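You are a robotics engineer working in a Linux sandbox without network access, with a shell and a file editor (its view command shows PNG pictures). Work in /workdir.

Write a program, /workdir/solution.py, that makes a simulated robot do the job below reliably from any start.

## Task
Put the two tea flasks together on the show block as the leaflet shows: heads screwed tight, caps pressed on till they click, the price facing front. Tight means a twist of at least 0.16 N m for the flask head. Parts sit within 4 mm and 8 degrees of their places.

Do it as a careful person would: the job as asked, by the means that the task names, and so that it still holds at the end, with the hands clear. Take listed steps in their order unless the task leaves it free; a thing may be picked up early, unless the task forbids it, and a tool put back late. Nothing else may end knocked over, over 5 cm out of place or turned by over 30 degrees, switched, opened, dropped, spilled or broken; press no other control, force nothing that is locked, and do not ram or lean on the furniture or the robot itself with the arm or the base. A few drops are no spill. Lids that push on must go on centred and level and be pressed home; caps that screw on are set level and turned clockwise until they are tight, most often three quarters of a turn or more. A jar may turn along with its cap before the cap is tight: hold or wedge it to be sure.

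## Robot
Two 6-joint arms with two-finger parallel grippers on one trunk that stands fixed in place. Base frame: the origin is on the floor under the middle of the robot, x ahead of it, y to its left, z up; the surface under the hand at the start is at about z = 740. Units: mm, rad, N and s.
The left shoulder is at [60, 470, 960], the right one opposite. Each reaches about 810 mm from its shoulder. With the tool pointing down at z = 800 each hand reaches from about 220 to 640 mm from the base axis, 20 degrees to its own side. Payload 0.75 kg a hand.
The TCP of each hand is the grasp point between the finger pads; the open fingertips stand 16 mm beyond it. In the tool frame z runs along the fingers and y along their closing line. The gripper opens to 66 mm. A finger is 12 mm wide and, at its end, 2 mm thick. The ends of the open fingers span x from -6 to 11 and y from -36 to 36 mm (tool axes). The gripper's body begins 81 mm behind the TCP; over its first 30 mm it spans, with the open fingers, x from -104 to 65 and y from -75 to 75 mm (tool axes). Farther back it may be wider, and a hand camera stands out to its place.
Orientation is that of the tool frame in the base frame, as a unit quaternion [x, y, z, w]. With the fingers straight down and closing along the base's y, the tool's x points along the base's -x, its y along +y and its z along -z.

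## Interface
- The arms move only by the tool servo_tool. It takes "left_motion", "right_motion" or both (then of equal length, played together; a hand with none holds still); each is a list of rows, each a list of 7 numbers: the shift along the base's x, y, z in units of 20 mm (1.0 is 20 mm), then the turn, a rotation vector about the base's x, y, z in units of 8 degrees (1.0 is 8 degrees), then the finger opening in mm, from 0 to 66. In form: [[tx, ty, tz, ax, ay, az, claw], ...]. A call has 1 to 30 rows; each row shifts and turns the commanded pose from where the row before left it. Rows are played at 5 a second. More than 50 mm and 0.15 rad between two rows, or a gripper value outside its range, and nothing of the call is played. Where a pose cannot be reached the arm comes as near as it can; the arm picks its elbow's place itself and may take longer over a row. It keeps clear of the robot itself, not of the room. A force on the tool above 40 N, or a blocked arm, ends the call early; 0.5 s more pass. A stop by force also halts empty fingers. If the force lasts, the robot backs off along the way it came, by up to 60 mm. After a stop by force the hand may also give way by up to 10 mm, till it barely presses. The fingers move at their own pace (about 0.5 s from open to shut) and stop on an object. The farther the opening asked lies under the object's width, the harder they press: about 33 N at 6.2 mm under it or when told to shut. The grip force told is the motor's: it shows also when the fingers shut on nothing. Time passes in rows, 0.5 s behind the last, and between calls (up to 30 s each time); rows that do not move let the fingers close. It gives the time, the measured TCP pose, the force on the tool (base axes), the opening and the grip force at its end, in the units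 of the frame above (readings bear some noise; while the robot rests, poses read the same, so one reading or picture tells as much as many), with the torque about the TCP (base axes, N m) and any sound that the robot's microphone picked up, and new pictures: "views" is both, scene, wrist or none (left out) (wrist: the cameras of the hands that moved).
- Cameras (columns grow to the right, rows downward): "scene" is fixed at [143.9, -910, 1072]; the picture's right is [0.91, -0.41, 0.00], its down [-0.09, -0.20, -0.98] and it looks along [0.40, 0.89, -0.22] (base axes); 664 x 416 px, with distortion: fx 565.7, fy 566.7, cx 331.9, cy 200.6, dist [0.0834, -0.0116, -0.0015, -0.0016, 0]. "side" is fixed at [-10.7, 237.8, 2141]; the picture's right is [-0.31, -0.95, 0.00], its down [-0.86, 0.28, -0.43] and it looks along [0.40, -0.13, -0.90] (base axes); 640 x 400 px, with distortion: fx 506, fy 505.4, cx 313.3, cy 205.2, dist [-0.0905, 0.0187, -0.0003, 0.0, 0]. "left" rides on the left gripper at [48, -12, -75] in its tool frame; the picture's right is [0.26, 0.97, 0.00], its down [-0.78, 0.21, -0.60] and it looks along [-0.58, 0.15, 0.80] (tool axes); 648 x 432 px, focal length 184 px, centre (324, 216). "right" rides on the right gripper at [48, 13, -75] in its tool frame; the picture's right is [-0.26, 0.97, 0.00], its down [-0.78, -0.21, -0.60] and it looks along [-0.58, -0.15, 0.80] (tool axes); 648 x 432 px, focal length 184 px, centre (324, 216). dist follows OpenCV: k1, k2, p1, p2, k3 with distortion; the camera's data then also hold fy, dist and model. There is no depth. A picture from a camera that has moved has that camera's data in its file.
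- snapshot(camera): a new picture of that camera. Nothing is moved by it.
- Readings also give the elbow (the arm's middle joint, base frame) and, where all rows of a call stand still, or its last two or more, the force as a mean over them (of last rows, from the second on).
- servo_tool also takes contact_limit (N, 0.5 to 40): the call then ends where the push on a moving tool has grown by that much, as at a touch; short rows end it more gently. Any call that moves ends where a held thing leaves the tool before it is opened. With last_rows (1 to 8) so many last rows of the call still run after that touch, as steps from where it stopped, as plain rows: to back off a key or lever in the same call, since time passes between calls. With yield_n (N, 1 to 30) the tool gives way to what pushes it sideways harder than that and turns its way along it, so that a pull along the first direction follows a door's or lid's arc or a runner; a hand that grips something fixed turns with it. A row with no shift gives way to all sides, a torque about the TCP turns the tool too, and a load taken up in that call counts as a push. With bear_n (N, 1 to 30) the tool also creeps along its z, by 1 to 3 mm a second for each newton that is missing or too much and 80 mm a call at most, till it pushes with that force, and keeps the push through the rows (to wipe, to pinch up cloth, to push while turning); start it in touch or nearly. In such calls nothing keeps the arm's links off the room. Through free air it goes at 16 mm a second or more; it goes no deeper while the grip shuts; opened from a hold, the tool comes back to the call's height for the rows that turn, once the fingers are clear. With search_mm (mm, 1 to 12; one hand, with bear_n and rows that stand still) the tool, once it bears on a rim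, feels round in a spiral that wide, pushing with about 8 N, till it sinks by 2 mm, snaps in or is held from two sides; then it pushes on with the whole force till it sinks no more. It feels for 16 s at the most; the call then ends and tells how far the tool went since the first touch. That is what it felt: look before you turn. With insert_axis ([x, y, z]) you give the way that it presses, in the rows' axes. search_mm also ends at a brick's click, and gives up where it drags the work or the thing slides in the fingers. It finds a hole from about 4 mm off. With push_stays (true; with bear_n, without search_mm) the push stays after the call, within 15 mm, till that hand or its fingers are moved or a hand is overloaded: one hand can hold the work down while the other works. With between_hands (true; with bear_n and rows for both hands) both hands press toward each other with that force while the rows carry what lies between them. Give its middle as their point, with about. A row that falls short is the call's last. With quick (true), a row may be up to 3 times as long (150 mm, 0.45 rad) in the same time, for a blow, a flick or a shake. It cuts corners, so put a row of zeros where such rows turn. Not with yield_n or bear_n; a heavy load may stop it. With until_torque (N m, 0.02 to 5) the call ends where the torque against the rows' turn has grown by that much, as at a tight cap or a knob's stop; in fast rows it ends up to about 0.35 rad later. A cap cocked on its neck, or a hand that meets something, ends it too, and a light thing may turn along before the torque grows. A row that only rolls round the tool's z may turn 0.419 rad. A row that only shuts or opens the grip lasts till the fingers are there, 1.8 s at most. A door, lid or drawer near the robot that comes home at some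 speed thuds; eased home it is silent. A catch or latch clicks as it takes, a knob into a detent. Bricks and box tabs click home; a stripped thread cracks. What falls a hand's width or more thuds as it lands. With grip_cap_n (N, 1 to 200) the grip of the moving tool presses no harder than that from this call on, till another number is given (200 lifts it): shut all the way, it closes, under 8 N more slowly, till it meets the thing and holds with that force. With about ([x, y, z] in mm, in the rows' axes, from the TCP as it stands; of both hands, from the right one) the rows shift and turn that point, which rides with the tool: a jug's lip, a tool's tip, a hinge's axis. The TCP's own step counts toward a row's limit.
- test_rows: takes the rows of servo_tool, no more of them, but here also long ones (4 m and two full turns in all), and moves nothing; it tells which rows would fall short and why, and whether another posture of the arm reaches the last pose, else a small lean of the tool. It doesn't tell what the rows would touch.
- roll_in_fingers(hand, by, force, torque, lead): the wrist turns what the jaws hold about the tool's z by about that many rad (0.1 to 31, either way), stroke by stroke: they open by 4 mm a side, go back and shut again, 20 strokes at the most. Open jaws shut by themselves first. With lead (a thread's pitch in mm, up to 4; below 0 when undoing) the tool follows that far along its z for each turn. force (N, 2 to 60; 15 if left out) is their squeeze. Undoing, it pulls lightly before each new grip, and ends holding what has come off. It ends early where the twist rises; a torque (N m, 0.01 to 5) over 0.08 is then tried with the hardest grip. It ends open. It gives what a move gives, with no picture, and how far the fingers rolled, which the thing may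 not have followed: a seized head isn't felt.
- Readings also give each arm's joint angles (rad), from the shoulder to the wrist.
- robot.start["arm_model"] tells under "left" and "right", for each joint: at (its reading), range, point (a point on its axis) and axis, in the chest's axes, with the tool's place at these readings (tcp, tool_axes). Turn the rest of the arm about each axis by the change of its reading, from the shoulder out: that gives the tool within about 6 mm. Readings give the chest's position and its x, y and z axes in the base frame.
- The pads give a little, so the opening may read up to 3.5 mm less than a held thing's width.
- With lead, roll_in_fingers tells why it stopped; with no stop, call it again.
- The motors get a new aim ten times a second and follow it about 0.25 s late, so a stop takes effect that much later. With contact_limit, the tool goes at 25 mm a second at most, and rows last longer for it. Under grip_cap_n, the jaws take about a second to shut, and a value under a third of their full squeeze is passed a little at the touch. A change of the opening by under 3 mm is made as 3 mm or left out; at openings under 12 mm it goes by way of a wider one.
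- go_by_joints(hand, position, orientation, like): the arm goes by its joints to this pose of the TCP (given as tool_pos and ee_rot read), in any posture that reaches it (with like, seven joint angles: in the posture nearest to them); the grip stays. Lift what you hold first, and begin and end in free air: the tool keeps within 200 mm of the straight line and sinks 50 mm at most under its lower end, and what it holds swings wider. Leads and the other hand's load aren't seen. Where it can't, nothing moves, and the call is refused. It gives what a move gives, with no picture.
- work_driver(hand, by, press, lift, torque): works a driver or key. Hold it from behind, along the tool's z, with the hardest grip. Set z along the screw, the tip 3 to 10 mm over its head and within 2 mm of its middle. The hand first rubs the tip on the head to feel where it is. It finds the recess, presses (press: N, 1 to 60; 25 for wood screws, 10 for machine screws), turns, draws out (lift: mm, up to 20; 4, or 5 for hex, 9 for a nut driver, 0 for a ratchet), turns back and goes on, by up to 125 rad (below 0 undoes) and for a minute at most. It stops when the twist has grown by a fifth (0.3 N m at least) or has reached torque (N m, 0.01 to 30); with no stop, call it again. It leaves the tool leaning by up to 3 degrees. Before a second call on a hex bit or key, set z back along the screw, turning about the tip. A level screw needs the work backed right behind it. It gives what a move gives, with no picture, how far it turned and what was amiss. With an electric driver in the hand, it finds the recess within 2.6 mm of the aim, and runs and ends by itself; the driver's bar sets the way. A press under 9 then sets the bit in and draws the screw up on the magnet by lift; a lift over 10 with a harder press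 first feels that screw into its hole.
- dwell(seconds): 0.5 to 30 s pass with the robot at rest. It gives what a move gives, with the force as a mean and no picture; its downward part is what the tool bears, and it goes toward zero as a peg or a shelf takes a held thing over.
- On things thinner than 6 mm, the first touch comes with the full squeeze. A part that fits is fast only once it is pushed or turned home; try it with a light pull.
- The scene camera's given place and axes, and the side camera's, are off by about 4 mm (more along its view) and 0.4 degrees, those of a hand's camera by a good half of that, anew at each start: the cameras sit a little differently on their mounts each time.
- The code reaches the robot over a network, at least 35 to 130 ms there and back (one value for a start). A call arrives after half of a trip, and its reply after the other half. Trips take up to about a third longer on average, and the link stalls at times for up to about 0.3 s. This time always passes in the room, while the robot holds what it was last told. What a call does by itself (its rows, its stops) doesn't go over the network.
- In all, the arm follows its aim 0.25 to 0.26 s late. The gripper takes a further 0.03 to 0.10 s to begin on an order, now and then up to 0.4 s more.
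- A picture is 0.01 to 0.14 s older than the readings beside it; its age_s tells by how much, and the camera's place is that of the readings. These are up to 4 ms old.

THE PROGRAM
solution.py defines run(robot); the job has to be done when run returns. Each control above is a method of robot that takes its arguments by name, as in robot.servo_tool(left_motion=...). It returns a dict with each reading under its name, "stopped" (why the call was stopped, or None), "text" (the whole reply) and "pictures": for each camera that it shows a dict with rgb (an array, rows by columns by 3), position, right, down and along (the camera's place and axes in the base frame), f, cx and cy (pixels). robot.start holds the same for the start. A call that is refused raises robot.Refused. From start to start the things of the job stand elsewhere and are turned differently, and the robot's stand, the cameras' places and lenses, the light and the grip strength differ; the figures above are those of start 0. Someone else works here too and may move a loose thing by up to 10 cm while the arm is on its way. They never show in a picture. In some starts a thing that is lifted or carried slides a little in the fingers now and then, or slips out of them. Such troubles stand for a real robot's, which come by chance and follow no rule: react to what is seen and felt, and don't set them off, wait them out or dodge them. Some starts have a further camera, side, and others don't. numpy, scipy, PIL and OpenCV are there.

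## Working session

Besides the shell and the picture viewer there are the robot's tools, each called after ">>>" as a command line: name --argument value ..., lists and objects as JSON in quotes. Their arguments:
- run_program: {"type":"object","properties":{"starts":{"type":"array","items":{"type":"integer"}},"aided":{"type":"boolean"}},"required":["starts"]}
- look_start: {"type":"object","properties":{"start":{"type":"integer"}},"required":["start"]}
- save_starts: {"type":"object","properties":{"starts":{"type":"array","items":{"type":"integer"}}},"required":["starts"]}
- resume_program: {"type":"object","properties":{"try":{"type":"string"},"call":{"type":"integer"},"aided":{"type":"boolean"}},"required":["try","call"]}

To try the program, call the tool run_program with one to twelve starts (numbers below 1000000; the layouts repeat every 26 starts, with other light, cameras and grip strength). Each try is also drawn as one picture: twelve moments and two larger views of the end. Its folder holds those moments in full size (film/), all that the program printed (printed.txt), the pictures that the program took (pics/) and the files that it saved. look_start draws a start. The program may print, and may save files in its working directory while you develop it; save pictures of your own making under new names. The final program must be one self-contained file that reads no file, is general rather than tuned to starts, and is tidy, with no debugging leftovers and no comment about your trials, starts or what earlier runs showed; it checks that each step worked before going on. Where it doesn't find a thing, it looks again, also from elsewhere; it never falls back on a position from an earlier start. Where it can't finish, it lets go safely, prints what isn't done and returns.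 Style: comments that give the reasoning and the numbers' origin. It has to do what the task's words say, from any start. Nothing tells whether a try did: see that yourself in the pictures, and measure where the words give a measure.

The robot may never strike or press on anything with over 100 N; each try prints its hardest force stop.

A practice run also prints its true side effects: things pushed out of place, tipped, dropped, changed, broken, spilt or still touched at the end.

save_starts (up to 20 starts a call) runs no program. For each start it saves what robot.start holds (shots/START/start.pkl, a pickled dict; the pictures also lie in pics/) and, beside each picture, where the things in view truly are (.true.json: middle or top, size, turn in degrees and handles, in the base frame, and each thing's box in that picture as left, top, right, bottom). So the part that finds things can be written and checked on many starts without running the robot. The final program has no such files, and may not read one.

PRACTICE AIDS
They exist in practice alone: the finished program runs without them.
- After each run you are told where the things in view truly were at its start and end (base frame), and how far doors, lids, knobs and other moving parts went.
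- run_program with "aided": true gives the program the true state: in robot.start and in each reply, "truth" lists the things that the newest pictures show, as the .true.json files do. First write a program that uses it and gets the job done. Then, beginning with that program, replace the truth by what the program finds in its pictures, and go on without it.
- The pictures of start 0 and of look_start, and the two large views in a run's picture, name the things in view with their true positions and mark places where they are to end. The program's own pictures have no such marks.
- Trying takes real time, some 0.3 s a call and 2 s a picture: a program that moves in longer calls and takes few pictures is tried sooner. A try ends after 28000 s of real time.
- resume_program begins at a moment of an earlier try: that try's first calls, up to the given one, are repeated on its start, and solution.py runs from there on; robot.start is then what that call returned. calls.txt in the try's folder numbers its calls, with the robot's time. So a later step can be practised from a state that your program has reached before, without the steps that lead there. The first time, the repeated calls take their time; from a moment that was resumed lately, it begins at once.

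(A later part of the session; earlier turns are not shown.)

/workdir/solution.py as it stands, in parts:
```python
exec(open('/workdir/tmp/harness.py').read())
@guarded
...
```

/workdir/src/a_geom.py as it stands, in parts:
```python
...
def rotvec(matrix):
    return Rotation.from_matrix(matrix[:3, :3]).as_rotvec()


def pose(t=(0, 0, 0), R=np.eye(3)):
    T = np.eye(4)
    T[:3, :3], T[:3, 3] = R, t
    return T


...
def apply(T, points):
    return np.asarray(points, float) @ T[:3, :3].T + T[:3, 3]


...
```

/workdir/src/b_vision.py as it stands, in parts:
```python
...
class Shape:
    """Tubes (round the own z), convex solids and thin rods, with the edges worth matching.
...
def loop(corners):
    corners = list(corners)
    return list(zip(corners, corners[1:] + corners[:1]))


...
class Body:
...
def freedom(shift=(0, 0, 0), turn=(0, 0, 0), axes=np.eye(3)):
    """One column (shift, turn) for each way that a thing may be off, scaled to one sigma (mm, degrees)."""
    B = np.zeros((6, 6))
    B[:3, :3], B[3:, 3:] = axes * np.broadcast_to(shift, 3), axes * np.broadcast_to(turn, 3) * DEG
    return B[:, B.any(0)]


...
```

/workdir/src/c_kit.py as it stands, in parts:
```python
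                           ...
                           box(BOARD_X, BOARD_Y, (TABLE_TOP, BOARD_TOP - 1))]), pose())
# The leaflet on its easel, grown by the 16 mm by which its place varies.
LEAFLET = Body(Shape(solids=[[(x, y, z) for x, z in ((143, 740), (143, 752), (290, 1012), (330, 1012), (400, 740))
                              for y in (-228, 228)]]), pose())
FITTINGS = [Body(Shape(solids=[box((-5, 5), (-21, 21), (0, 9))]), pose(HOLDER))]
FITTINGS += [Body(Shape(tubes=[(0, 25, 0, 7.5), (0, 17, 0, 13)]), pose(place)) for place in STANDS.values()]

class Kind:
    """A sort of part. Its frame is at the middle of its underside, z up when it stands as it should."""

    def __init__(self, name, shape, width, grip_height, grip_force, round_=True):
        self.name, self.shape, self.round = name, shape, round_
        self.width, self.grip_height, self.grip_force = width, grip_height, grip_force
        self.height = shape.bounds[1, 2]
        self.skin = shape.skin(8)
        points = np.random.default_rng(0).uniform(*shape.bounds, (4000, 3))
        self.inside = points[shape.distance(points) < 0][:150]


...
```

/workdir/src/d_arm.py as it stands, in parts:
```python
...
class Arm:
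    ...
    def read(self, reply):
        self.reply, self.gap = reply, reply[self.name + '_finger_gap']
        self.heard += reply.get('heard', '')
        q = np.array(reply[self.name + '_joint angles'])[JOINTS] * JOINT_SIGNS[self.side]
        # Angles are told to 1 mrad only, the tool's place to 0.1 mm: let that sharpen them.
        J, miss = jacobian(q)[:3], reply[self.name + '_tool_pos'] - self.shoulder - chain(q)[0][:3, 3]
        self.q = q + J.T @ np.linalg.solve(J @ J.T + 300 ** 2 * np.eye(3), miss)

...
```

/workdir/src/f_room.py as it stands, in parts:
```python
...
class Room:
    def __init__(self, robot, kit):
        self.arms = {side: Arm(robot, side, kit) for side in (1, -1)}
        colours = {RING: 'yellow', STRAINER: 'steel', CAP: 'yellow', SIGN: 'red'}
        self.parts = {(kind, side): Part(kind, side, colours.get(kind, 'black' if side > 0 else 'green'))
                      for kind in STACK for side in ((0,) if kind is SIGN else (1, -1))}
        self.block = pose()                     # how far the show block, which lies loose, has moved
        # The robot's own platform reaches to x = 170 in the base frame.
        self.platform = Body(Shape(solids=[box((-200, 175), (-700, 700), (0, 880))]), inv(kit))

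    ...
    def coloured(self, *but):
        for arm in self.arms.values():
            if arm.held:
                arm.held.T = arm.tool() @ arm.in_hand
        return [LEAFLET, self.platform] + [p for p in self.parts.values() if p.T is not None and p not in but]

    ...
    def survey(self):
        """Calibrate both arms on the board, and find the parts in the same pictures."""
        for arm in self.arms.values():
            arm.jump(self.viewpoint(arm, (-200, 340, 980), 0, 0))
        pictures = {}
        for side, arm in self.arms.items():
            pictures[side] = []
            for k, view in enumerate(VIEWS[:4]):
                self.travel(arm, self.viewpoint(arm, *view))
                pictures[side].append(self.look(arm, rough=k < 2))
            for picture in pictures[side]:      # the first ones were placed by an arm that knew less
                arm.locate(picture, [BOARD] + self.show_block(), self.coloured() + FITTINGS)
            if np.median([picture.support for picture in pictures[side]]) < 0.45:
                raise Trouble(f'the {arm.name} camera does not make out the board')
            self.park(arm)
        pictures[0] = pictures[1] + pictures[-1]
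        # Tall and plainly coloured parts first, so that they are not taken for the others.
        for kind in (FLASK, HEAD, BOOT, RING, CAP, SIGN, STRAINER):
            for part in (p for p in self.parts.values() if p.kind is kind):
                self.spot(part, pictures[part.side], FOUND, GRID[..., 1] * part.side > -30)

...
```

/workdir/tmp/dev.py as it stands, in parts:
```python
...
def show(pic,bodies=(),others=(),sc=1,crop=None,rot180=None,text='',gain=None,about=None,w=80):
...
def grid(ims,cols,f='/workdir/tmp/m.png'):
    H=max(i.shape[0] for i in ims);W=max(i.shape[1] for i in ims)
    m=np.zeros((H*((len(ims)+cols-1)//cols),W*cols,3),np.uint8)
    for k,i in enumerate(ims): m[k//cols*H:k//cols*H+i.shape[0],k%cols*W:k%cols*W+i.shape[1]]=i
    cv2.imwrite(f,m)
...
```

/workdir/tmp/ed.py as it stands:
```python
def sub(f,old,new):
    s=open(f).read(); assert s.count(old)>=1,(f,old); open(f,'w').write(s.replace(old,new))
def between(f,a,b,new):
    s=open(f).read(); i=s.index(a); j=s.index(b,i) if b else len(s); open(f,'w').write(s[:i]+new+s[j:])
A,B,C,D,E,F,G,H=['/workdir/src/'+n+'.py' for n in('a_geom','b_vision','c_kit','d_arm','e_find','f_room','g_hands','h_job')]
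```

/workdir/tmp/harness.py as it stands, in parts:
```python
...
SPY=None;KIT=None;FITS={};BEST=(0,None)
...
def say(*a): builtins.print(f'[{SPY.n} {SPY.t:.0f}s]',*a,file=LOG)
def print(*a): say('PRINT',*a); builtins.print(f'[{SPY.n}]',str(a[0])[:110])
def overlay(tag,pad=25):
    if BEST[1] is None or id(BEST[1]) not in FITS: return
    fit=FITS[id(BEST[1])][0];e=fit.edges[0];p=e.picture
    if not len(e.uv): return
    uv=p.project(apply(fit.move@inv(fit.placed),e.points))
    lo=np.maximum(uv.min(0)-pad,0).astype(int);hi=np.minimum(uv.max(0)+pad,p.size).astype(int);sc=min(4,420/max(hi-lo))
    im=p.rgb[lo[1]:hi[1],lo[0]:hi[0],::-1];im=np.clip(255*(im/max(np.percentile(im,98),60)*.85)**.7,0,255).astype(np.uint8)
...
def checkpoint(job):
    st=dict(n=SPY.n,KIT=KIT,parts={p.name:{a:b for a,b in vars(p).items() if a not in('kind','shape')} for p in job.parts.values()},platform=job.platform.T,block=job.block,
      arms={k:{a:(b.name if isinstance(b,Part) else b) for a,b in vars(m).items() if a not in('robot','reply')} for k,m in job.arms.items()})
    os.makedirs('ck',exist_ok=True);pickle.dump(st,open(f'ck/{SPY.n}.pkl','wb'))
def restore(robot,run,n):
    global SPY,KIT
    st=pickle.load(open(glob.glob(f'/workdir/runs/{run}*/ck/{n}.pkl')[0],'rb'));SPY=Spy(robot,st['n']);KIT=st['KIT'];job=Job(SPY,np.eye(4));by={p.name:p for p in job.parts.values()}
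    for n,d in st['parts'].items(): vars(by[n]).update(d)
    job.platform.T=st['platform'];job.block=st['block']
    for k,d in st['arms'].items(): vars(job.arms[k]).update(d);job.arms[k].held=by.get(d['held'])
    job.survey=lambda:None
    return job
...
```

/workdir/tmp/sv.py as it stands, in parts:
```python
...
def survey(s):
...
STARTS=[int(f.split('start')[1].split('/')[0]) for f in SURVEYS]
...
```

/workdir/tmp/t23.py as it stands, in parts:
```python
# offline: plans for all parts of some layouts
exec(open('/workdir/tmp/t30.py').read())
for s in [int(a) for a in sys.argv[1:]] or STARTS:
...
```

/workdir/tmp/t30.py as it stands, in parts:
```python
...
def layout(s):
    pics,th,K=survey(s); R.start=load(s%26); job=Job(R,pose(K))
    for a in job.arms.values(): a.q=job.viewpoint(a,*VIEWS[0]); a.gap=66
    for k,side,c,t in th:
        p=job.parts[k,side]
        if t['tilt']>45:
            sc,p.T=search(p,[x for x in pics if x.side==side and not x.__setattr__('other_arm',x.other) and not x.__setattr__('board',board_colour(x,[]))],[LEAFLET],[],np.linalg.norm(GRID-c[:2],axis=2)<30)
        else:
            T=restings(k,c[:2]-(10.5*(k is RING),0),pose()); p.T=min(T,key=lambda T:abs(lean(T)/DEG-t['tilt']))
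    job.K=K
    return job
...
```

```bash
cd /workdir && cat > tmp/t33.py <<'EOF'
exec(open('/workdir/tmp/sv.py').read())
SHEET=Shape(lines=loop([(161,-210,744),(161,210,744),(309,210,1001),(309,-210,1001)]))
ims=[]
for s in (26,36):
    pics,th,K=survey(s)
    for p in (pics[1],pics[2],pics[5],pics[6]):
        ims.append(show(p,[Body(SHEET,pose())],sc=1,text=s)[:300])
grid(ims,2)
print(STARTS)
EOF
python3 tmp/t33.py
```

```text
[26, 27, 28, 29, 30, 31, 32, 33, 34, 35, 36, 37, 38, 39, 40, 41, 42, 43, 44, 45, 46, 47, 48, 50]
```

View /workdir/tmp/m.png

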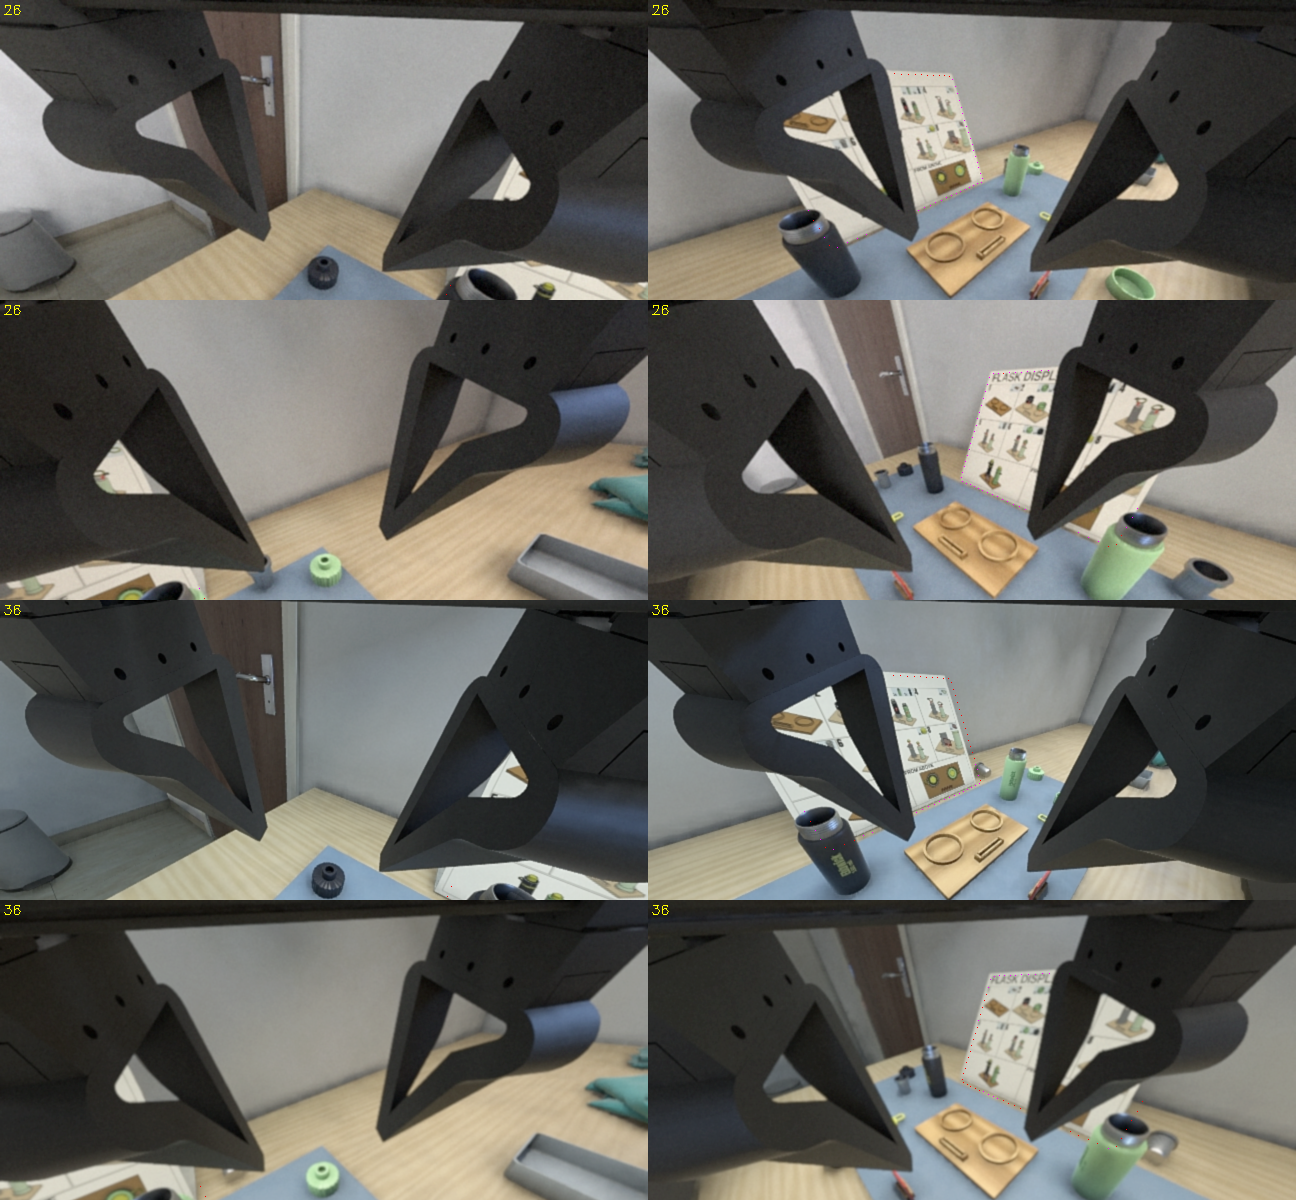

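```bash
cd /workdir && cat > tmp/t33.py <<'EOF'
exec(open('/workdir/tmp/sv.py').read())
for order in (1,-1):
  SHEET=Shape(lines=loop([(161,-210,744),(161,210,744),(309,210,1001),(309,-210,1001)][::order]),step=(-1,-1,-1))
  for s in STARTS[:2] if order==1 else STARTS:
    pics,th,K=survey(s)
    f=Fit(pics,[Body(SHEET,pose())],[],np.array([161,0,744.]),freedom((12,12,5),(0.3,2,2)),((14,True),(6,True),(3,True)))
    print(order,s,f'{f.support:.2f}',f.count,apply(f.move,(161,0,744)),rotvec(f.move)/DEG)
EOF
python3 tmp/t33.py
```

```text
1 26 0.29 211 [152.12   7.91 743.08] [0.3  0.92 0.58]
1 27 0.29 238 [160.62   9.86 734.49] [-0.11  5.21  0.01]
-1 26 0.72 209 [159.86  -0.58 746.38] [-0.03 -0.83  0.18]
-1 27 0.71 232 [160.29  -0.36 745.87] [-0.04 -0.9   0.02]
-1 28 0.69 219 [161.1    0.83 745.58] [-0.09 -1.47 -0.25]
-1 29 0.74 217 [167.53  -6.76 745.28] [ 0.04 -0.9   1.04]
-1 30 0.41 215 [160.57  -7.97 745.85] [ 0.01 -0.5   0.08]
-1 31 0.73 241 [160.56  -0.04 746.26] [-0.03 -0.68  0.  ]
-1 32 0.64 221 [163.85 -24.27 746.23] [ 0.13 -1.41 -0.64]
-1 33 0.69 237 [160.88  -0.5  745.73] [-0.   -1.03  0.09]
-1 34 0.77 213 [160.81  -0.35 745.57] [ 0.04 -0.69  0.19]
-1 35 0.66 225 [161.15  -0.11 746.02] [-0.1  -1.07 -0.06]
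-1 36 0.66 201 [168.17  15.97 746.8 ] [ 0.16 -0.74 -0.13]
-1 37 0.66 217 [161.09  -0.6  746.21] [ 0.03 -1.38  0.17]
-1 38 0.73 241 [164.76 -20.1  746.56] [-0.04 -0.8   0.83]
-1 39 0.70 233 [160.51  -0.76 745.17] [-0.06 -0.98  0.2 ]
-1 40 0.64 220 [167.57  -5.29 747.13] [ 0.1  -0.1   0.41]
-1 41 0.69 232 [163.67 -20.52 746.73] [-0.29 -0.71 -0.61]
-1 42 0.68 234 [167.54   0.59 745.31] [ 0.13 -0.9  -0.87]
-1 43 0.71 224 [166.5    0.34 745.2 ] [ 0.02 -1.12  0.71]
-1 44 0.63 219 [160.91   0.08 745.1 ] [-0.19 -1.66  0.04]
-1 45 0.64 207 [166.52   0.2  746.19] [-0.14 -1.22 -1.51]
-1 46 0.75 218 [160.44  -0.09 745.42] [-0.   -0.86  0.02]
-1 47 0.65 209 [165.06 -20.26 746.21] [ 0.08 -0.38 -1.04]
-1 48 0.69 202 [160.89   8.26 746.89] [-0.06 -0.66  0.18]
-1 50 0.65 199 [160.87  -0.23 745.61] [-0.01 -1.17  0.18]
```

```bash
cd /workdir && cat > tmp/e1.py <<'EOF'
exec(open('/workdir/tmp/ed.py').read())
between(C,"# The leaflet on its easel","FITTINGS = ","""LEAFLET = Body(Shape(lines=loop([(161, 210, 746), (161, -210, 746), (305, -210, 1005), (305, 210, 1005)]),
                     step=(-1, -1, -1)), pose())
""")
sub(C,"""

class Kind:""","""

def easel(margin):
    \"\"\"The leaflet and its easel as an obstacle.\"\"\"
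    profile = (157 - margin, 740), (157 - margin, 748), (303 - margin, 1010), (330, 1010), (400, 740)
    return Shape(solids=[[(x, y, z) for x, z in profile for y in (-210 - margin, 210 + margin)]])


class Kind:""")
sub(F,"return [LEAFLET, self.platform]","return [self.leaflet, self.platform]")
sub(F,"""        # The robot's own platform""","""        self.leaflet = Body(easel(25), pose())  # its place varies by that much, till it is measured
        # The robot's own platform""")
sub(F,"""        # Tall and plainly""","""        fit = max((Fit(pictures[0], [LEAFLET], [], LEAFLET.shape.bounds[0] * [1, 0, 1], freedom((6, 15, 0), (0, 0, 1)),
                       ((10, True), (4, True)), (0, start, 0)) for start in (0, -1.3, 1.3)), key=lambda f: f.support)
        if fit.support > 0.5:
            self.leaflet = Body(easel(3), fit.move)
        # Tall and plainly""")
sub('/workdir/tmp/harness.py',"block=job.block,","block=job.block,leaflet=job.leaflet.T,")
sub('/workdir/tmp/harness.py',"job.block=st['block']","job.block=st['block'];job.leaflet=Body(easel(3),st.get('leaflet',pose()))")
sub('/workdir/tmp/t30.py',"    job.K=K\n","    job.K=K\n    fit = max((Fit(pics, [LEAFLET], [], LEAFLET.shape.bounds[0] * [1, 0, 1], freedom((6, 15, 0), (0, 0, 1)),((10, True), (4, True)), (0, start, 0)) for start in (0, -1.3, 1.3)), key=lambda f: f.support);job.leaflet=Body(easel(3),fit.move);print('leaflet',round(fit.support,2),apply(fit.move,(161,0,746)))\n")
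sub('/workdir/tmp/t30.py',"[LEAFLET],[],np.linalg","[job.leaflet],[],np.linalg")
EOF
python3 tmp/e1.py; timeout 550 python3 tmp/t23.py 30 36 47 50
```

```text
leaflet 0.4 [160.45  -8.   746.  ]
30 17s bo40 bo35 fl40 fl25 ri40@0 ri25@0 st45 st30 he45 [80,0,60] [80,0,26] he30 [40,0,60] [35,0,26] ca45 ca40 si25
leaflet 0.65 [168.62  15.71 746.  ]
36 19s bo40 bo25 fl40 fl25 ri40@0 ri25@0 st45 right strainer NO via#5 [-272.  -62.  756.] 86 az60 t135 then t70 he45 [80,0,60] [80,0,26] he30 [40,0,60] [35,0,26] ca45 ca40 si25
leaflet 0.64 [165.48 -20.58 746.  ]
47 16s bo40 bo40 fl35 fl35 ri35@0 ri35@0 st35 st45 he35 [50,0,60] [45,0,26] he35 [50,0,60] [45,0,26] ca40 ca40 si45
leaflet 0.65 [160.46  -0.31 746.  ]
50 17s bo40 bo45 fl25 fl40 ri25@0 ri40@0 st25 st45 he30 [40,0,60] [35,0,26] he45 [80,0,60] [80,0,26] ca40 ca45 si25
```

```bash
cd /workdir && python3 - <<'EOF'
exec(open('/workdir/tmp/ed.py').read())
sub('/workdir/tmp/harness.py',"def print(*a): say('PRINT',*a); builtins.print(f'[{SPY.n}]',str(a[0])[:110])","""NP=[]
def print(*a):
    say('PRINT',*a);NP.append(SPY.n)
    if len(NP)<7: builtins.print(f'[{SPY.n}]',str(a[0])[14:90])
    if sys.exc_info()[0]: say('   from',' < '.join(f'{f.name}:{f.lineno}' for f in traceback.extract_tb(sys.exc_info()[2])[::-1] if f.name not in('g','call')))
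    if len(NP)>MAXT or len(NP)>3 and NP[-4]==SPY.n: raise RuntimeError('too much trouble')
MAXT=12""")
EOF
cat solution.py
```

```text
exec(open('/workdir/tmp/harness.py').read())
@guarded
def run(robot):
    begin(robot).work()
```

>>> run_program --starts '[26,27,36,41]' --aided true

```text
start 26: the program ran to its end; ended at 693 s after 452 calls; force stops 0; side effects: fl strainer black is still touched; picture: runs/027_start26/film.png
truly, at the start (base frame, mm): flask boot middle [404.0, 378.0, 761.0], turned -73.0 degrees; tea flask middle [648.0, 217.0, 813.0], turned 51.0 degrees; tea strainer middle [561.0, 357.0, 773.0], turned 26.0 degrees; carry ring middle [484.0, 175.0, 759.0], turned 0.0 degrees; flask boot middle [323.0, -113.0, 753.0], turned 39.0 degrees; tea flask middle [634.0, -217.0, 813.0], turned 39.0 degrees; tea strainer middle [709.0, -303.0, 773.0], turned -123.0 degrees; carry ring middle [484.0, -175.0, 759.0], turned 0.0 degrees; price sign middle [428.0, 0.0, 772.0], turned -90.0 degrees; flask head middle [649.0, 393.0, 766.0], turned -23.0 degrees; spout cap middle [473.0, 370.0, 757.0], turned -90.0 degrees; flask head middle [659.0, -396.0, 766.0], turned 137.0 degrees; spout cap middle [473.0, -370.0, 757.0], turned -90.0 degrees; blue kit board middle [553.0, 0.0, 750.0], turned -90.0 degrees; show block middle [576.0, 0.0, 760.0], turned -90.0 degrees
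truly, at the end (base frame, mm): flask boot middle [592.0, 59.0, 773.0], turned -106.0 degrees; tea flask middle [592.0, 56.0, 830.0], turned 29.0 degrees; tea strainer middle [594.0, 52.0, 914.0], turned 50.0 degrees; carry ring middle [594.0, 65.0, 880.0], turned 81.0 degrees; flask boot middle [592.0, -60.0, 773.0], turned 11.0 degrees; tea flask middle [592.0, -61.0, 829.0], turned 47.0 degrees; tea strainer middle [709.0, -303.0, 773.0], turned -123.0 degrees; carry ring middle [593.0, -72.0, 879.0], turned -89.0 degrees; price sign middle [428.0, 0.0, 772.0], turned -90.0 degrees; flask head middle [649.0, 393.0, 766.0], turned -23.0 degrees; spout cap middle [473.0, 370.0, 757.0], turned -90.0 degrees; flask head middle [659.0, -396.0, 766.0], turned 137.0 degrees; spout cap middle [473.0, -370.0, 757.0], turned -90.0 degrees; show block middle [576.0, -1.0, 760.0], turned -90.0 degrees; blue kit board middle [553.0, 0.0, 750.0], turned -90.0 degrees; flask leaflet middle [833.0, 0.0, 873.0], turned -90.0 degrees
[73] the right arm stopped: stopped in row 18 (right hand): the held thing left t
[264] the left strainer does not go in.
[280] the left strainer does not go in.
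[291] the left strainer does not go in.
[304] the left strainer does not go in.
[313] the left strainer does not go in.
e above exception, another exception occurred:

Traceback (most recent call last):
  File "<string>", line 111, in run
  File "solution.py", line 4, in run
    begin(robot).work()
    ~~~~~~~~~~~~~~~~~^^
  File "/workdir/src/h_job.py", line 333, in work
    print(f'Trying again: {trouble}.')
    ~~~~~^^^^^^^^^^^^^^^^^^^^^^^^^^^^^
  File "<string>", line 25, in print
RuntimeError: too much trouble

start 27: the program ran to its end; ended at 2027 s after 1247 calls; force stops 0; side effects: none; picture: runs/027_start27/film.png
truly, at the start (base frame, mm): flask boot middle [403.0, 238.0, 761.0], turned 90.0 degrees; tea flask middle [663.0, 138.0, 813.0], turned 148.0 degrees; tea strainer middle [700.0, 233.0, 773.0], turned 120.0 degrees; carry ring middle [484.0, 125.0, 759.0], turned 0.0 degrees; flask boot middle [379.0, -249.0, 760.0], turned -120.0 degrees; tea flask middle [628.0, -233.0, 813.0], turned -37.0 degrees; tea strainer middle [531.0, -413.0, 773.0], turned -101.0 degrees; carry ring middle [484.0, -225.0, 759.0], turned 0.0 degrees; price sign middle [428.0, -50.0, 772.0], turned -90.0 degrees; flask head middle [643.0, 330.0, 766.0], turned -90.0 degrees; spout cap middle [473.0, 320.0, 757.0], turned -90.0 degrees; flask head middle [643.0, -430.0, 766.0], turned -90.0 degrees; spout cap middle [473.0, -420.0, 757.0], turned -90.0 degrees; blue kit board middle [553.0, -50.0, 750.0], turned -90.0 degrees; show block middle [576.0, -50.0, 760.0], turned -90.0 degrees
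truly, at the end (base frame, mm): flask boot middle [593.0, 9.0, 773.0], turned 16.0 degrees; tea flask middle [593.0, 9.0, 829.0], turned -155.0 degrees; tea strainer middle [593.0, 10.0, 877.0], turned 108.0 degrees; carry ring middle [591.0, 21.0, 879.0], turned 98.0 degrees; flask boot middle [590.0, -111.0, 773.0], turned 52.0 degrees; tea flask middle [590.0, -111.0, 829.0], turned -25.0 degrees; tea strainer middle [591.0, -111.0, 877.0], turned -55.0 degrees; carry ring middle [590.0, -122.0, 879.0], turned -94.0 degrees; price sign middle [533.0, -51.0, 784.0], turned -91.0 degrees; flask head middle [593.0, 9.0, 905.0], turned -6.0 degrees; spout cap middle [593.0, 9.0, 921.0], turned -110.0 degrees; flask head middle [590.0, -111.0, 902.0], turned 123.0 degrees; spout cap middle [590.0, -111.0, 918.0], turned -75.0 degrees; grey tub middle [418.0, -725.0, 760.0], turned -90.0 degrees; security tag middle [248.0, -740.0, 750.0], turned -110.0 degrees; blue kit board middle [553.0, -50.0, 750.0], turned -90.0 degrees
[31] the fingers shut without the left boot.
[1006] the right head does not get tight.

start 36: the program ran to its end; ended at 2589 s after 1601 calls; force stops 0; side effects: none; picture: runs/027_start36/film.png
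truly, at the start (base frame, mm): flask boot middle [376.0, 113.0, 760.0], turned 159.0 degrees; tea flask middle [643.0, 150.0, 813.0], turned -90.0 degrees; tea strainer middle [583.0, 234.0, 773.0], turned 24.0 degrees; carry ring middle [484.0, 125.0, 759.0], turned 0.0 degrees; flask boot middle [501.0, -338.0, 761.0], turned -52.0 degrees; tea flask middle [631.0, -255.0, 813.0], turned -145.0 degrees; tea strainer middle [775.0, -310.0, 758.0], turned -90.0 degrees; carry ring middle [484.0, -225.0, 759.0], turned 0.0 degrees; price sign middle [428.0, -50.0, 772.0], turned -90.0 degrees; flask head middle [643.0, 330.0, 766.0], turned -90.0 degrees; spout cap middle [476.0, 337.0, 757.0], turned 71.0 degrees; flask head middle [643.0, -430.0, 766.0], turned -90.0 degrees; spout cap middle [473.0, -420.0, 757.0], turned -90.0 degrees; blue kit board middle [553.0, -50.0, 750.0], turned -90.0 degrees; show block middle [576.0, -50.0, 760.0], turned -90.0 degrees
truly, at the end (base frame, mm): flask boot middle [590.0, 7.0, 773.0], turned 178.0 degrees; tea flask middle [589.0, 7.0, 829.0], turned 91.0 degrees; tea strainer middle [589.0, 8.0, 877.0], turned 110.0 degrees; carry ring middle [589.0, 18.0, 879.0], turned 92.0 degrees; flask boot middle [589.0, -115.0, 773.0], turned -55.0 degrees; tea flask middle [590.0, -115.0, 829.0], turned -101.0 degrees; tea strainer middle [591.0, -115.0, 877.0], turned 21.0 degrees; carry ring middle [589.0, -126.0, 879.0], turned -95.0 degrees; price sign middle [532.0, -53.0, 784.0], turned -91.0 degrees; flask head middle [589.0, 7.0, 902.0], turned 137.0 degrees; spout cap middle [589.0, 7.0, 918.0], turned 51.0 degrees; flask head middle [590.0, -115.0, 902.0], turned 176.0 degrees; spout cap middle [590.0, -115.0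, 918.0], turned -71.0 degrees; grey tub middle [418.0, -725.0, 760.0], turned -90.0 degrees; security tag middle [248.0, -740.0, 750.0], turned -110.0 degrees; blue kit board middle [552.0, -50.0, 750.0], turned -90.0 degrees
[257] the right strainer cannot be taken where it lies.
[259] the right strainer cannot be taken where it lies.
[785] the left head does not get tight.
[1408] the price sign does not go in.
[1429] the price sign does not go in.
[1450] the price sign does not go in.

start 41: the program ran to its end; ended at 1993 s after 715 calls; force stops 0; side effects: none; picture: runs/027_start41/film.png
truly, at the start (base frame, mm): flask boot middle [444.0, 360.0, 761.0], turned 4.0 degrees; tea flask middle [693.0, 150.0, 813.0], turned -90.0 degrees; tea strainer middle [626.0, 322.0, 773.0], turned 117.0 degrees; carry ring middle [534.0, 125.0, 759.0], turned 0.0 degrees; flask boot middle [412.0, -293.0, 758.0], turned 178.0 degrees; tea flask middle [693.0, -250.0, 813.0], turned -90.0 degrees; tea strainer middle [599.0, -307.0, 773.0], turned 94.0 degrees; carry ring middle [534.0, -225.0, 759.0], turned 0.0 degrees; price sign middle [478.0, -50.0, 772.0], turned -90.0 degrees; flask head middle [693.0, 330.0, 766.0], turned -90.0 degrees; spout cap middle [523.0, 320.0, 757.0], turned -90.0 degrees; flask head middle [693.0, -430.0, 766.0], turned -90.0 degrees; spout cap middle [529.0, -438.0, 757.0], turned 54.0 degrees; blue kit board middle [603.0, -50.0, 750.0], turned -90.0 degrees; show block middle [625.0, -50.0, 760.0], turned -90.0 degrees
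truly, at the end (base frame, mm): flask boot middle [643.0, 13.0, 773.0], turned -27.0 degrees; tea flask middle [644.0, 13.0, 829.0], turned -114.0 degrees; tea strainer middle [643.0, 13.0, 877.0], turned 100.0 degrees; carry ring middle [647.0, 4.0, 879.0], turned -69.0 degrees; flask boot middle [647.0, -108.0, 773.0], turned -179.0 degrees; tea flask middle [544.0, -109.0, 781.0], turned -73.0 degrees; tea strainer middle [645.0, -102.0, 790.0], turned 65.0 degrees; carry ring middle [474.0, -191.0, 751.0], turned 0.0 degrees; price sign middle [478.0, -50.0, 772.0], turned -90.0 degrees; flask head middle [693.0, 330.0, 766.0], turned -90.0 degrees; spout cap middle [523.0, 320.0, 757.0], turned -90.0 degrees; flask head middle [693.0, -430.0, 766.0], turned -90.0 degrees; spout cap middle [529.0, -438.0, 757.0], turned 54.0 degrees; blue kit board middle [603.0, -50.0, 750.0], turned -90.0 degrees; show block middle [629.0, -48.0, 760.0], turned -89.0 degrees; grey tub middle [468.0, -725.0, 760.0], turned -90.0 degrees
[329] the right strainer does not go in.
[340] the right strainer does not go in.
[355] the right strainer does not go in.
[369] the right strainer does not go in.
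[383] the right arm cannot go that way.
[428] the right strainer does not sit right.
Traceback (most recent call last):
  File "<string>", line 111, in run
  File "solution.py", line 4, in run
    begin(robot).work()
    ~~~~~~~~~~~~~~~~~^^
  File "/workdir/src/h_job.py", line 325, in work
    raise Trouble(f'the {part.name} failed again and again')
<run_path>.Trouble: the right strainer failed again and again
```

View /workdir/runs/027_start27/film.png

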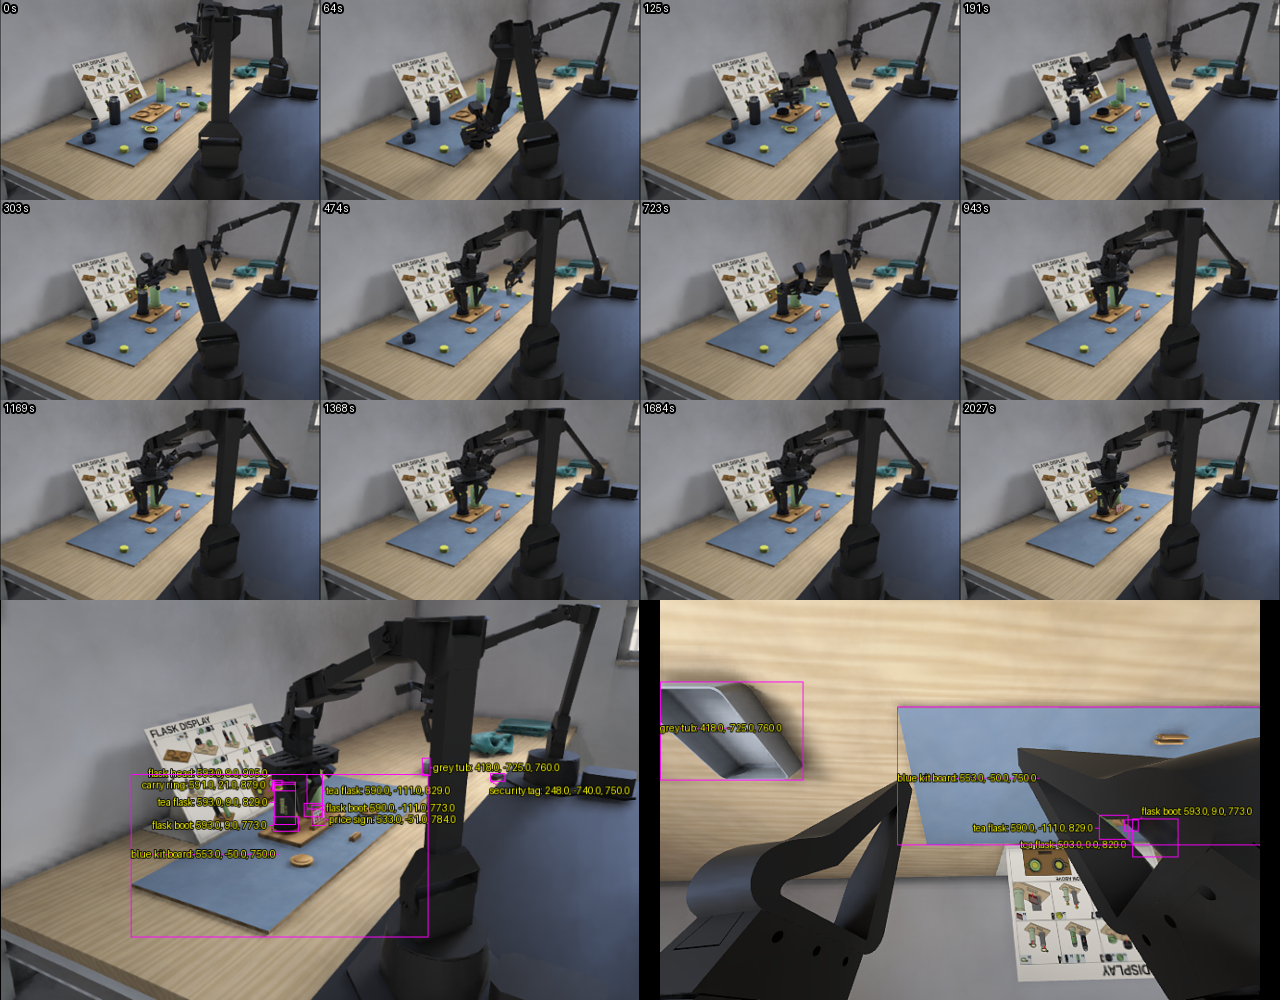

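```bash
cd /workdir; grep -n "== left head" runs/027_start27/dev.txt | head -1; awk '/== left head/{f=1} f' runs/027_start27/dev.txt | head -130 | cut -c1-170
```

```text
181:[303 514s] == left head  [] pics 88
[303 514s] == left head  [] pics 88
[304 518s]  plan left left head to [ 15.9  60.7 887. ] tilt 45 world tilt 45 az 50 [ -4.6  10.7   9.8   8.7  11.2 -17.5]
[306 525s]  rest left head True 0.75/1 e-t [ 0.3  1.2 -0. ] tilt 0/0 z748
[310 532s]   settle 4 [-0.4 -0.2  1.6] [-0.1  0.4  0.1]
[312 534s]  rest left head True 0.66/1 e-t [-0.3  0.6  0.7] tilt 0/0 z748
[319 543s]   settle 6 [-1.1 -1.2  0.1] [-0.1 -0.1 -0.5]
[322 546s]  held  0.62/6 gap 50.3 pad [ 1.3  0.1 13.7] e-t [-0.2  0.7 -0.4] tilt 1/1 z772
[322 546s] == left head  ['left'] pics 91
[325 557s]  held  0.59/6 gap 50.0 pad [ 2.2  0.2 14.1] e-t [-1.1  1.8  0.3] tilt 1/0 z923
[325 557s]  rest left flask True 0.59/0 e-t [-0.8  0.8 -1. ] tilt 0/0 z764
[327 559s]  held  0.59/6 gap 50.0 pad [ 1.7  0.1 14.6] e-t [ 0.1  1.  -1.3] tilt 1/1 z906
[327 559s]  rest left flask True 0.59/0 e-t [-0.8  0.8 -1. ] tilt 0/0 z764
[331 568s]   settle 4 [0.  0.4 0.2] [ 0.1 -0.1 -0.2]
[332 568s]  held  0.61/6 gap 50.0 pad [ 1.8 -0.1 14.7] e-t [-0.5  1.5 -0.5] tilt 2/1 z906
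[332 568s]  rest left flask True 0.61/0 e-t [-0.8  0.8 -1. ] tilt 0/0 z764
[334 570s]  held  0.61/6 gap 50.0 pad [ 1.6 -0.2 14.8] e-t [ 0.4  1.1 -1.3] tilt 3/1 z893
[336 572s]  held  0.60/6 gap 50.0 pad [ 1.9 -0.2 14.9] e-t [ 0.   1.3 -1.6] tilt 3/1 z888
[339 576s]  seated left head True 0.71/1 (array([0.1, 1.6, 0.1]), np.float64(0.6)) bo(-0,1 z760 y-91 t0) fl(1,1 z764 y-166 t0) st(-0,2 z852 y97 t0) ri(2,12 z876 y87 t0) h
[339 576s] == left head placed [] pics 97
[339 576s]  stance (array([ 80. , -40.3,  60. ]), array([ -8.9,   9.4,  11.3, -12.8,  -7. ,  10.3]))
[339 576s]  stance (array([ 80. , -40.3,  26. ]), array([-7.9,  8.5, 13.3, -6.8, -4.8,  5.6]))
[341 582s]   look 0.00 [0. 0. 0.]
[341 582s]  rest left head True 0.64/1 e-t [ 0.2  1.3 -1.3] tilt 0/0 z888
[347 589s]   settle 6 [ 1.3  1.7 -1.3] [0.2 1.4 0.2]
[354 601s]   settle 6 [-0.7  0.9 -1.3] [0.2 0.2 0.1]
[359 609s]  stroke 60 press 8 -> 60 proofs 0
[360 609s]  rest left flask True 0.60/1 e-t [ 2.6 -1.5 -1. ] tilt 0/0 z764
[360 609s]  rest left head True 0.69/1 e-t [ 1.7  1.2 -0.8] tilt 0/0 z887
[360 609s]  loop True 0.46/4 e-t [-2.2 -1.6 -1. ] tilt 0/0 yaw 106/85 z876
[363 615s]   settle 2 [-0.4  0.7  0.5] [ 0.2  0.2 -0.1]
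[368 623s]  stroke 26 press 24 -> 26 proofs 0
[369 623s]  rest left flask True 0.39/0 e-t [ 2.6 -0.5 -1. ] tilt 0/0 z764
[369 623s]  rest left head True 0.72/1 e-t [ 0.7  0.7 -1.5] tilt 0/0 z887
[369 623s]  loop True 0.61/4 e-t [ 2.2 -1.3 -1. ] tilt 0/0 yaw 82/83 z876
[375 633s]  stroke 26 press 24 -> 26 proofs 1
[376 633s]  rest left flask True 0.44/0 e-t [ 1.6  0.5 -1. ] tilt 0/0 z764
[376 633s]  rest left head True 0.71/1 e-t [ 0.3  0.  -1.5] tilt 0/0 z887
[376 633s]  loop True 0.39/4 e-t [-1.2  0.7 -1. ] tilt 0/0 yaw 95/82 z876
[382 644s]  stroke 26 press 24 -> 26 proofs 1
[383 644s]  rest left flask True 0.41/0 e-t [ 1.6  1.5 -1. ] tilt 0/0 z764
[383 644s]  rest left head True 0.73/1 e-t [ 0.2  0.1 -0.7] tilt 0/0 z887
[383 644s]  loop True 0.41/4 e-t [-1.1  1.8 -1. ] tilt 0/0 yaw 95/81 z876
[389 654s]  stroke 26 press 24 -> 26 proofs 1
[390 654s]  rest left flask True 0.39/0 e-t [ 1.6  1.5 -1. ] tilt 0/0 z764
[390 654s]  rest left head True 0.70/1 e-t [ 0.   0.2 -1. ] tilt 0/0 z887
[390 654s]  loop True 0.38/4 e-t [-7.2 -0.8 -1. ] tilt 0/0 yaw 131/80 z876
[396 664s]  stroke 40 press 2 -> 40 proofs 2
[397 664s]  rest left flask True 0.50/0 e-t [ 0.6  0.5 -1. ] tilt 0/0 z764
[397 664s]  rest left head True 0.77/1 e-t [ 0.1  0.2 -1.2] tilt 0/0 z887
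[397 664s]  loop True 0.57/4 e-t [ 0.9 -0.1 -1. ] tilt 0/0 yaw 39/44 z876
[404 674s]   settle 6 [-0.1  1.4  0.3] [ 0.2  0.3 -0.1]
[409 682s]  stroke 60 press 2 -> 59 proofs 2
[410 682s]  rest left flask True 0.58/0 e-t [ 0.6 -0.5 -1. ] tilt 0/0 z764
[410 682s]  rest left head True 0.75/1 e-t [ 0.2  0.3 -0.8] tilt 0/0 z887
[410 682s]  loop False 0.22/4 e-t [-2.1  7.9 -1. ] tilt 0/0 yaw 39/-9 z876
[416 694s]  stroke 60 press 2 -> 59 proofs 2
[417 694s]  rest left flask True 0.58/0 e-t [-0.4 -1.5 -1. ] tilt 0/0 z764
[417 694s]  rest left head True 0.73/1 e-t [ 0.1  0.9 -0.9] tilt 0/0 z887
[417 694s]  loop True 0.50/4 e-t [-9.4 18.4 -1. ] tilt 0/0 yaw 119/-67 z876
[424 705s]   settle 6 [-1.2  0.1  1.6] [-0.1 -0.3 -0.1]
[429 712s]  stroke 28 press 2 -> 28 proofs 2
[430 712s]  rest left flask True 0.43/0 e-t [ 0.6 -0.5 -1. ] tilt 0/0 z764
[430 712s]  rest left head True 0.74/1 e-t [ 0.7  0.8 -1.2] tilt 0/0 z887
[430 712s]  loop False 0.22/4 e-t [-4.4 19.4 -1. ] tilt 0/0 yaw 119/-94 z876
[437 722s]   settle 6 [ 0.1  1.  -2.1] [ 0.1  0.6 -0. ]
[442 730s]  stroke 60 press 2 -> 60 proofs 2
[443 730s]  rest left flask True 0.58/0 e-t [ 0.6 -1.5 -1. ] tilt 0/0 z764
[443 730s]  rest left head True 0.75/1 e-t [ 0.8  0.3 -1.1] tilt 0/0 z887
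[443 730s]  loop True 0.55/4 e-t [ 1.4 -2.1 -1. ] tilt 0/0 yaw -143/-153 z876
[450 740s]   settle 6 [0.1 1.5 0.1] [0.1 0.3 0.2]
[455 748s]  stroke 60 press 2 -> 59 proofs 2
[456 748s]  rest left flask True 0.57/0 e-t [ 0.6 -1.5 -1. ] tilt 0/0 z764
[456 748s]  rest left head True 0.71/1 e-t [ 0.2  0.3 -1.1] tilt 0/0 z887
[456 748s]  loop True 0.62/4 e-t [ 0.5 -1.7 -1. ] tilt 0/0 yaw 152/150 z876
[463 760s]   settle 6 [-0.4  1.1  2. ] [ 0.1 -0.1 -0. ]
[468 768s]  stroke 60 press 2 -> 60 proofs 2
[469 768s]  rest left flask True 0.58/0 e-t [ 1.6 -0.5 -1. ] tilt 0/0 z764
[469 768s]  rest left head True 0.67/1 e-t [ 0.6  0.7 -1.1] tilt 0/0 z887
[469 768s]  loop True 0.51/4 e-t [ 1.5 -1.3 -1. ] tilt 0/0 yaw 97/91 z876
[475 777s]  stroke 6 press 2 -> 6 proofs 2
[476 777s]   look 0.00 [0. 0. 0.]
[476 777s]  rest left flask True 0.00/0 e-t [ 0.6 -0.5 -1. ] tilt 0/0 z764
[476 777s]  rest left head True 0.78/1 e-t [ 0.6  0.4 -1.4] tilt 0/0 z887
[476 777s]  loop True 0.57/4 e-t [ 1.8 -0.4 -1. ] tilt 0/0 yaw 79/86 z876
[483 786s]   settle 6 [ 0.1  0.6 -2.6] [-0.   0.7 -0.3]
[488 794s]  stroke 60 press 2 -> 60 proofs 2
[489 794s]  rest left flask True 0.58/0 e-t [ 0.6  0.5 -1. ] tilt 0/0 z764
[489 794s]  rest left head True 0.73/1 e-t [ 0.4  1.1 -1.2] tilt 0/0 z887
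[489 794s]  loop True 0.60/4 e-t [ 0.4 -0.7 -1. ] tilt 0/0 yaw 23/27 z876
[496 805s]   settle 6 [-0.1  1.  -1.5] [ 0.1  0.6 -0. ]
[501 813s]  stroke 60 press 2 -> 60 proofs 2
[502 813s]  rest left flask True 0.58/0 e-t [-0.4  0.5 -1. ] tilt 0/0 z764
[502 813s]  rest left head True 0.73/1 e-t [ 0.1  0.6 -1.1] tilt 0/0 z887
[502 813s]  loop False 0.27/4 e-t [-0.6  9.3 -1. ] tilt 0/0 yaw 23/-33 z876
[509 823s]   settle 6 [ 0.   1.8 -2.8] [0.  0.7 0.4]
[514 832s]  stroke 60 press 2 -> 59 proofs 2
[515 832s]  rest left flask True 0.58/0 e-t [-0.4 -0.5 -1. ] tilt 0/0 z764
[515 832s]  rest left head True 0.76/1 e-t [-0.1  1.4 -1.2] tilt 0/0 z886
[515 832s]  loop False 0.23/4 e-t [ 6.4 13.3 -1. ] tilt 0/0 yaw 23/-69 z876
[522 842s]   settle 6 [-0.3  1.5  0.4] [-0.  -0.1 -0.1]
[527 850s]  stroke 60 press 2 -> 60 proofs 2
[528 850s]  rest left flask True 0.58/0 e-t [ 0.6 -0.5 -1. ] tilt 0/0 z764
[528 850s]  rest left head True 0.77/1 e-t [ 0.5  0.8 -1.5] tilt 0/0 z886
[528 850s]  loop False 0.20/4 e-t [17.4 11.3 -1. ] tilt 0/0 yaw 23/-129 z876
[535 860s]   settle 6 [ 0.4  1.7 -2. ] [0.2 0.4 0.1]
[540 869s]  stroke 60 press 2 -> 60 proofs 2
[541 869s]  rest left flask True 0.58/0 e-t [ 0.6 -0.5 -1. ] tilt 0/0 z764
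[541 869s]  rest left head True 0.75/1 e-t [ 0.5  1.2 -1.5] tilt 0/0 z886
[541 869s]  loop True 0.62/4 e-t [ 1.3 -2.8 -1. ] tilt 0/0 yaw -179/171 z876
[548 879s]   settle 6 [ 0.   1.2 -2.1] [ 0.2  0.6 -0. ]
[553 887s]  stroke 60 press 2 -> 60 proofs 2
[554 887s]  rest left flask True 0.58/0 e-t [-0.4 -0.5 -1. ] tilt 0/0 z764
[554 887s]  rest left head True 0.73/1 e-t [ 0.8  0.8 -1.6] tilt 0/0 z886
[554 887s]  loop True 0.59/4 e-t [ 1.1 -1.6 -1. ] tilt 0/0 yaw 105/111 z876
[561 898s]   settle 6 [-0.8 -0.   1.3] [-0.2 -0.2 -0.5]
[566 905s]  stroke 14 press 2 -> 14 proofs 2
[567 905s]  rest left flask True 0.51/0 e-t [-0.4 -0.5 -1. ] tilt 0/0 z764
[567 905s]  rest left head True 0.78/1 e-t [-0.4  0.9 -1.7] tilt 0/0 z886
[567 905s]  loop True 0.54/4 e-t [ 2.1 -1.2 -1. ] tilt 0/0 yaw 88/99 z876
[568 908s] == right head  [] pics 118
[569 913s]  plan right right head to [ 16.5 -58.2 886.9] tilt 30 world tilt 30 az 0 [ 0.8  7.9 14.4 -1.   4.3  1.5]
[571 918s]  rest right head True 0.73/1 e-t [-0.7 -0.2  0.8] tilt 0/0 z748
[573 921s]  rest right head True 0.68/1 e-t [-0.6 -0.6  0.5] tilt 0/0 z748
[577 926s]  held  0.69/1 gap 51.1 pad [-0.  -0.1 14.5] e-t [-0.9 -0.7 -0.2] tilt 0/0 z773
[577 926s] == right head  ['right'] pics 121
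[579 932s]  held  0.64/6 gap 50.3 pad [ 0.2 -0.1 15. ] e-t [-0.9 -1.  -0.4] tilt 0/0 z923
[579 932s]  rest right flask True 0.74/1 e-t [-0.5 -0.7 -1.1] tilt 1/0 z764
[581 934s]  held  0.62/6 gap 50.3 pad [ 0.1 -0.1 15.1] e-t [-1.6 -1.2 -0.6] tilt 0/1 z904
[581 934s]  rest right flask True 0.74/1 e-t [-0.6 -0.7 -1.1] tilt 1/0 z764
[583 939s]   settle 2 [ 0.   0.6 -0.3] [ 0.3  0.1 -0.2]
```

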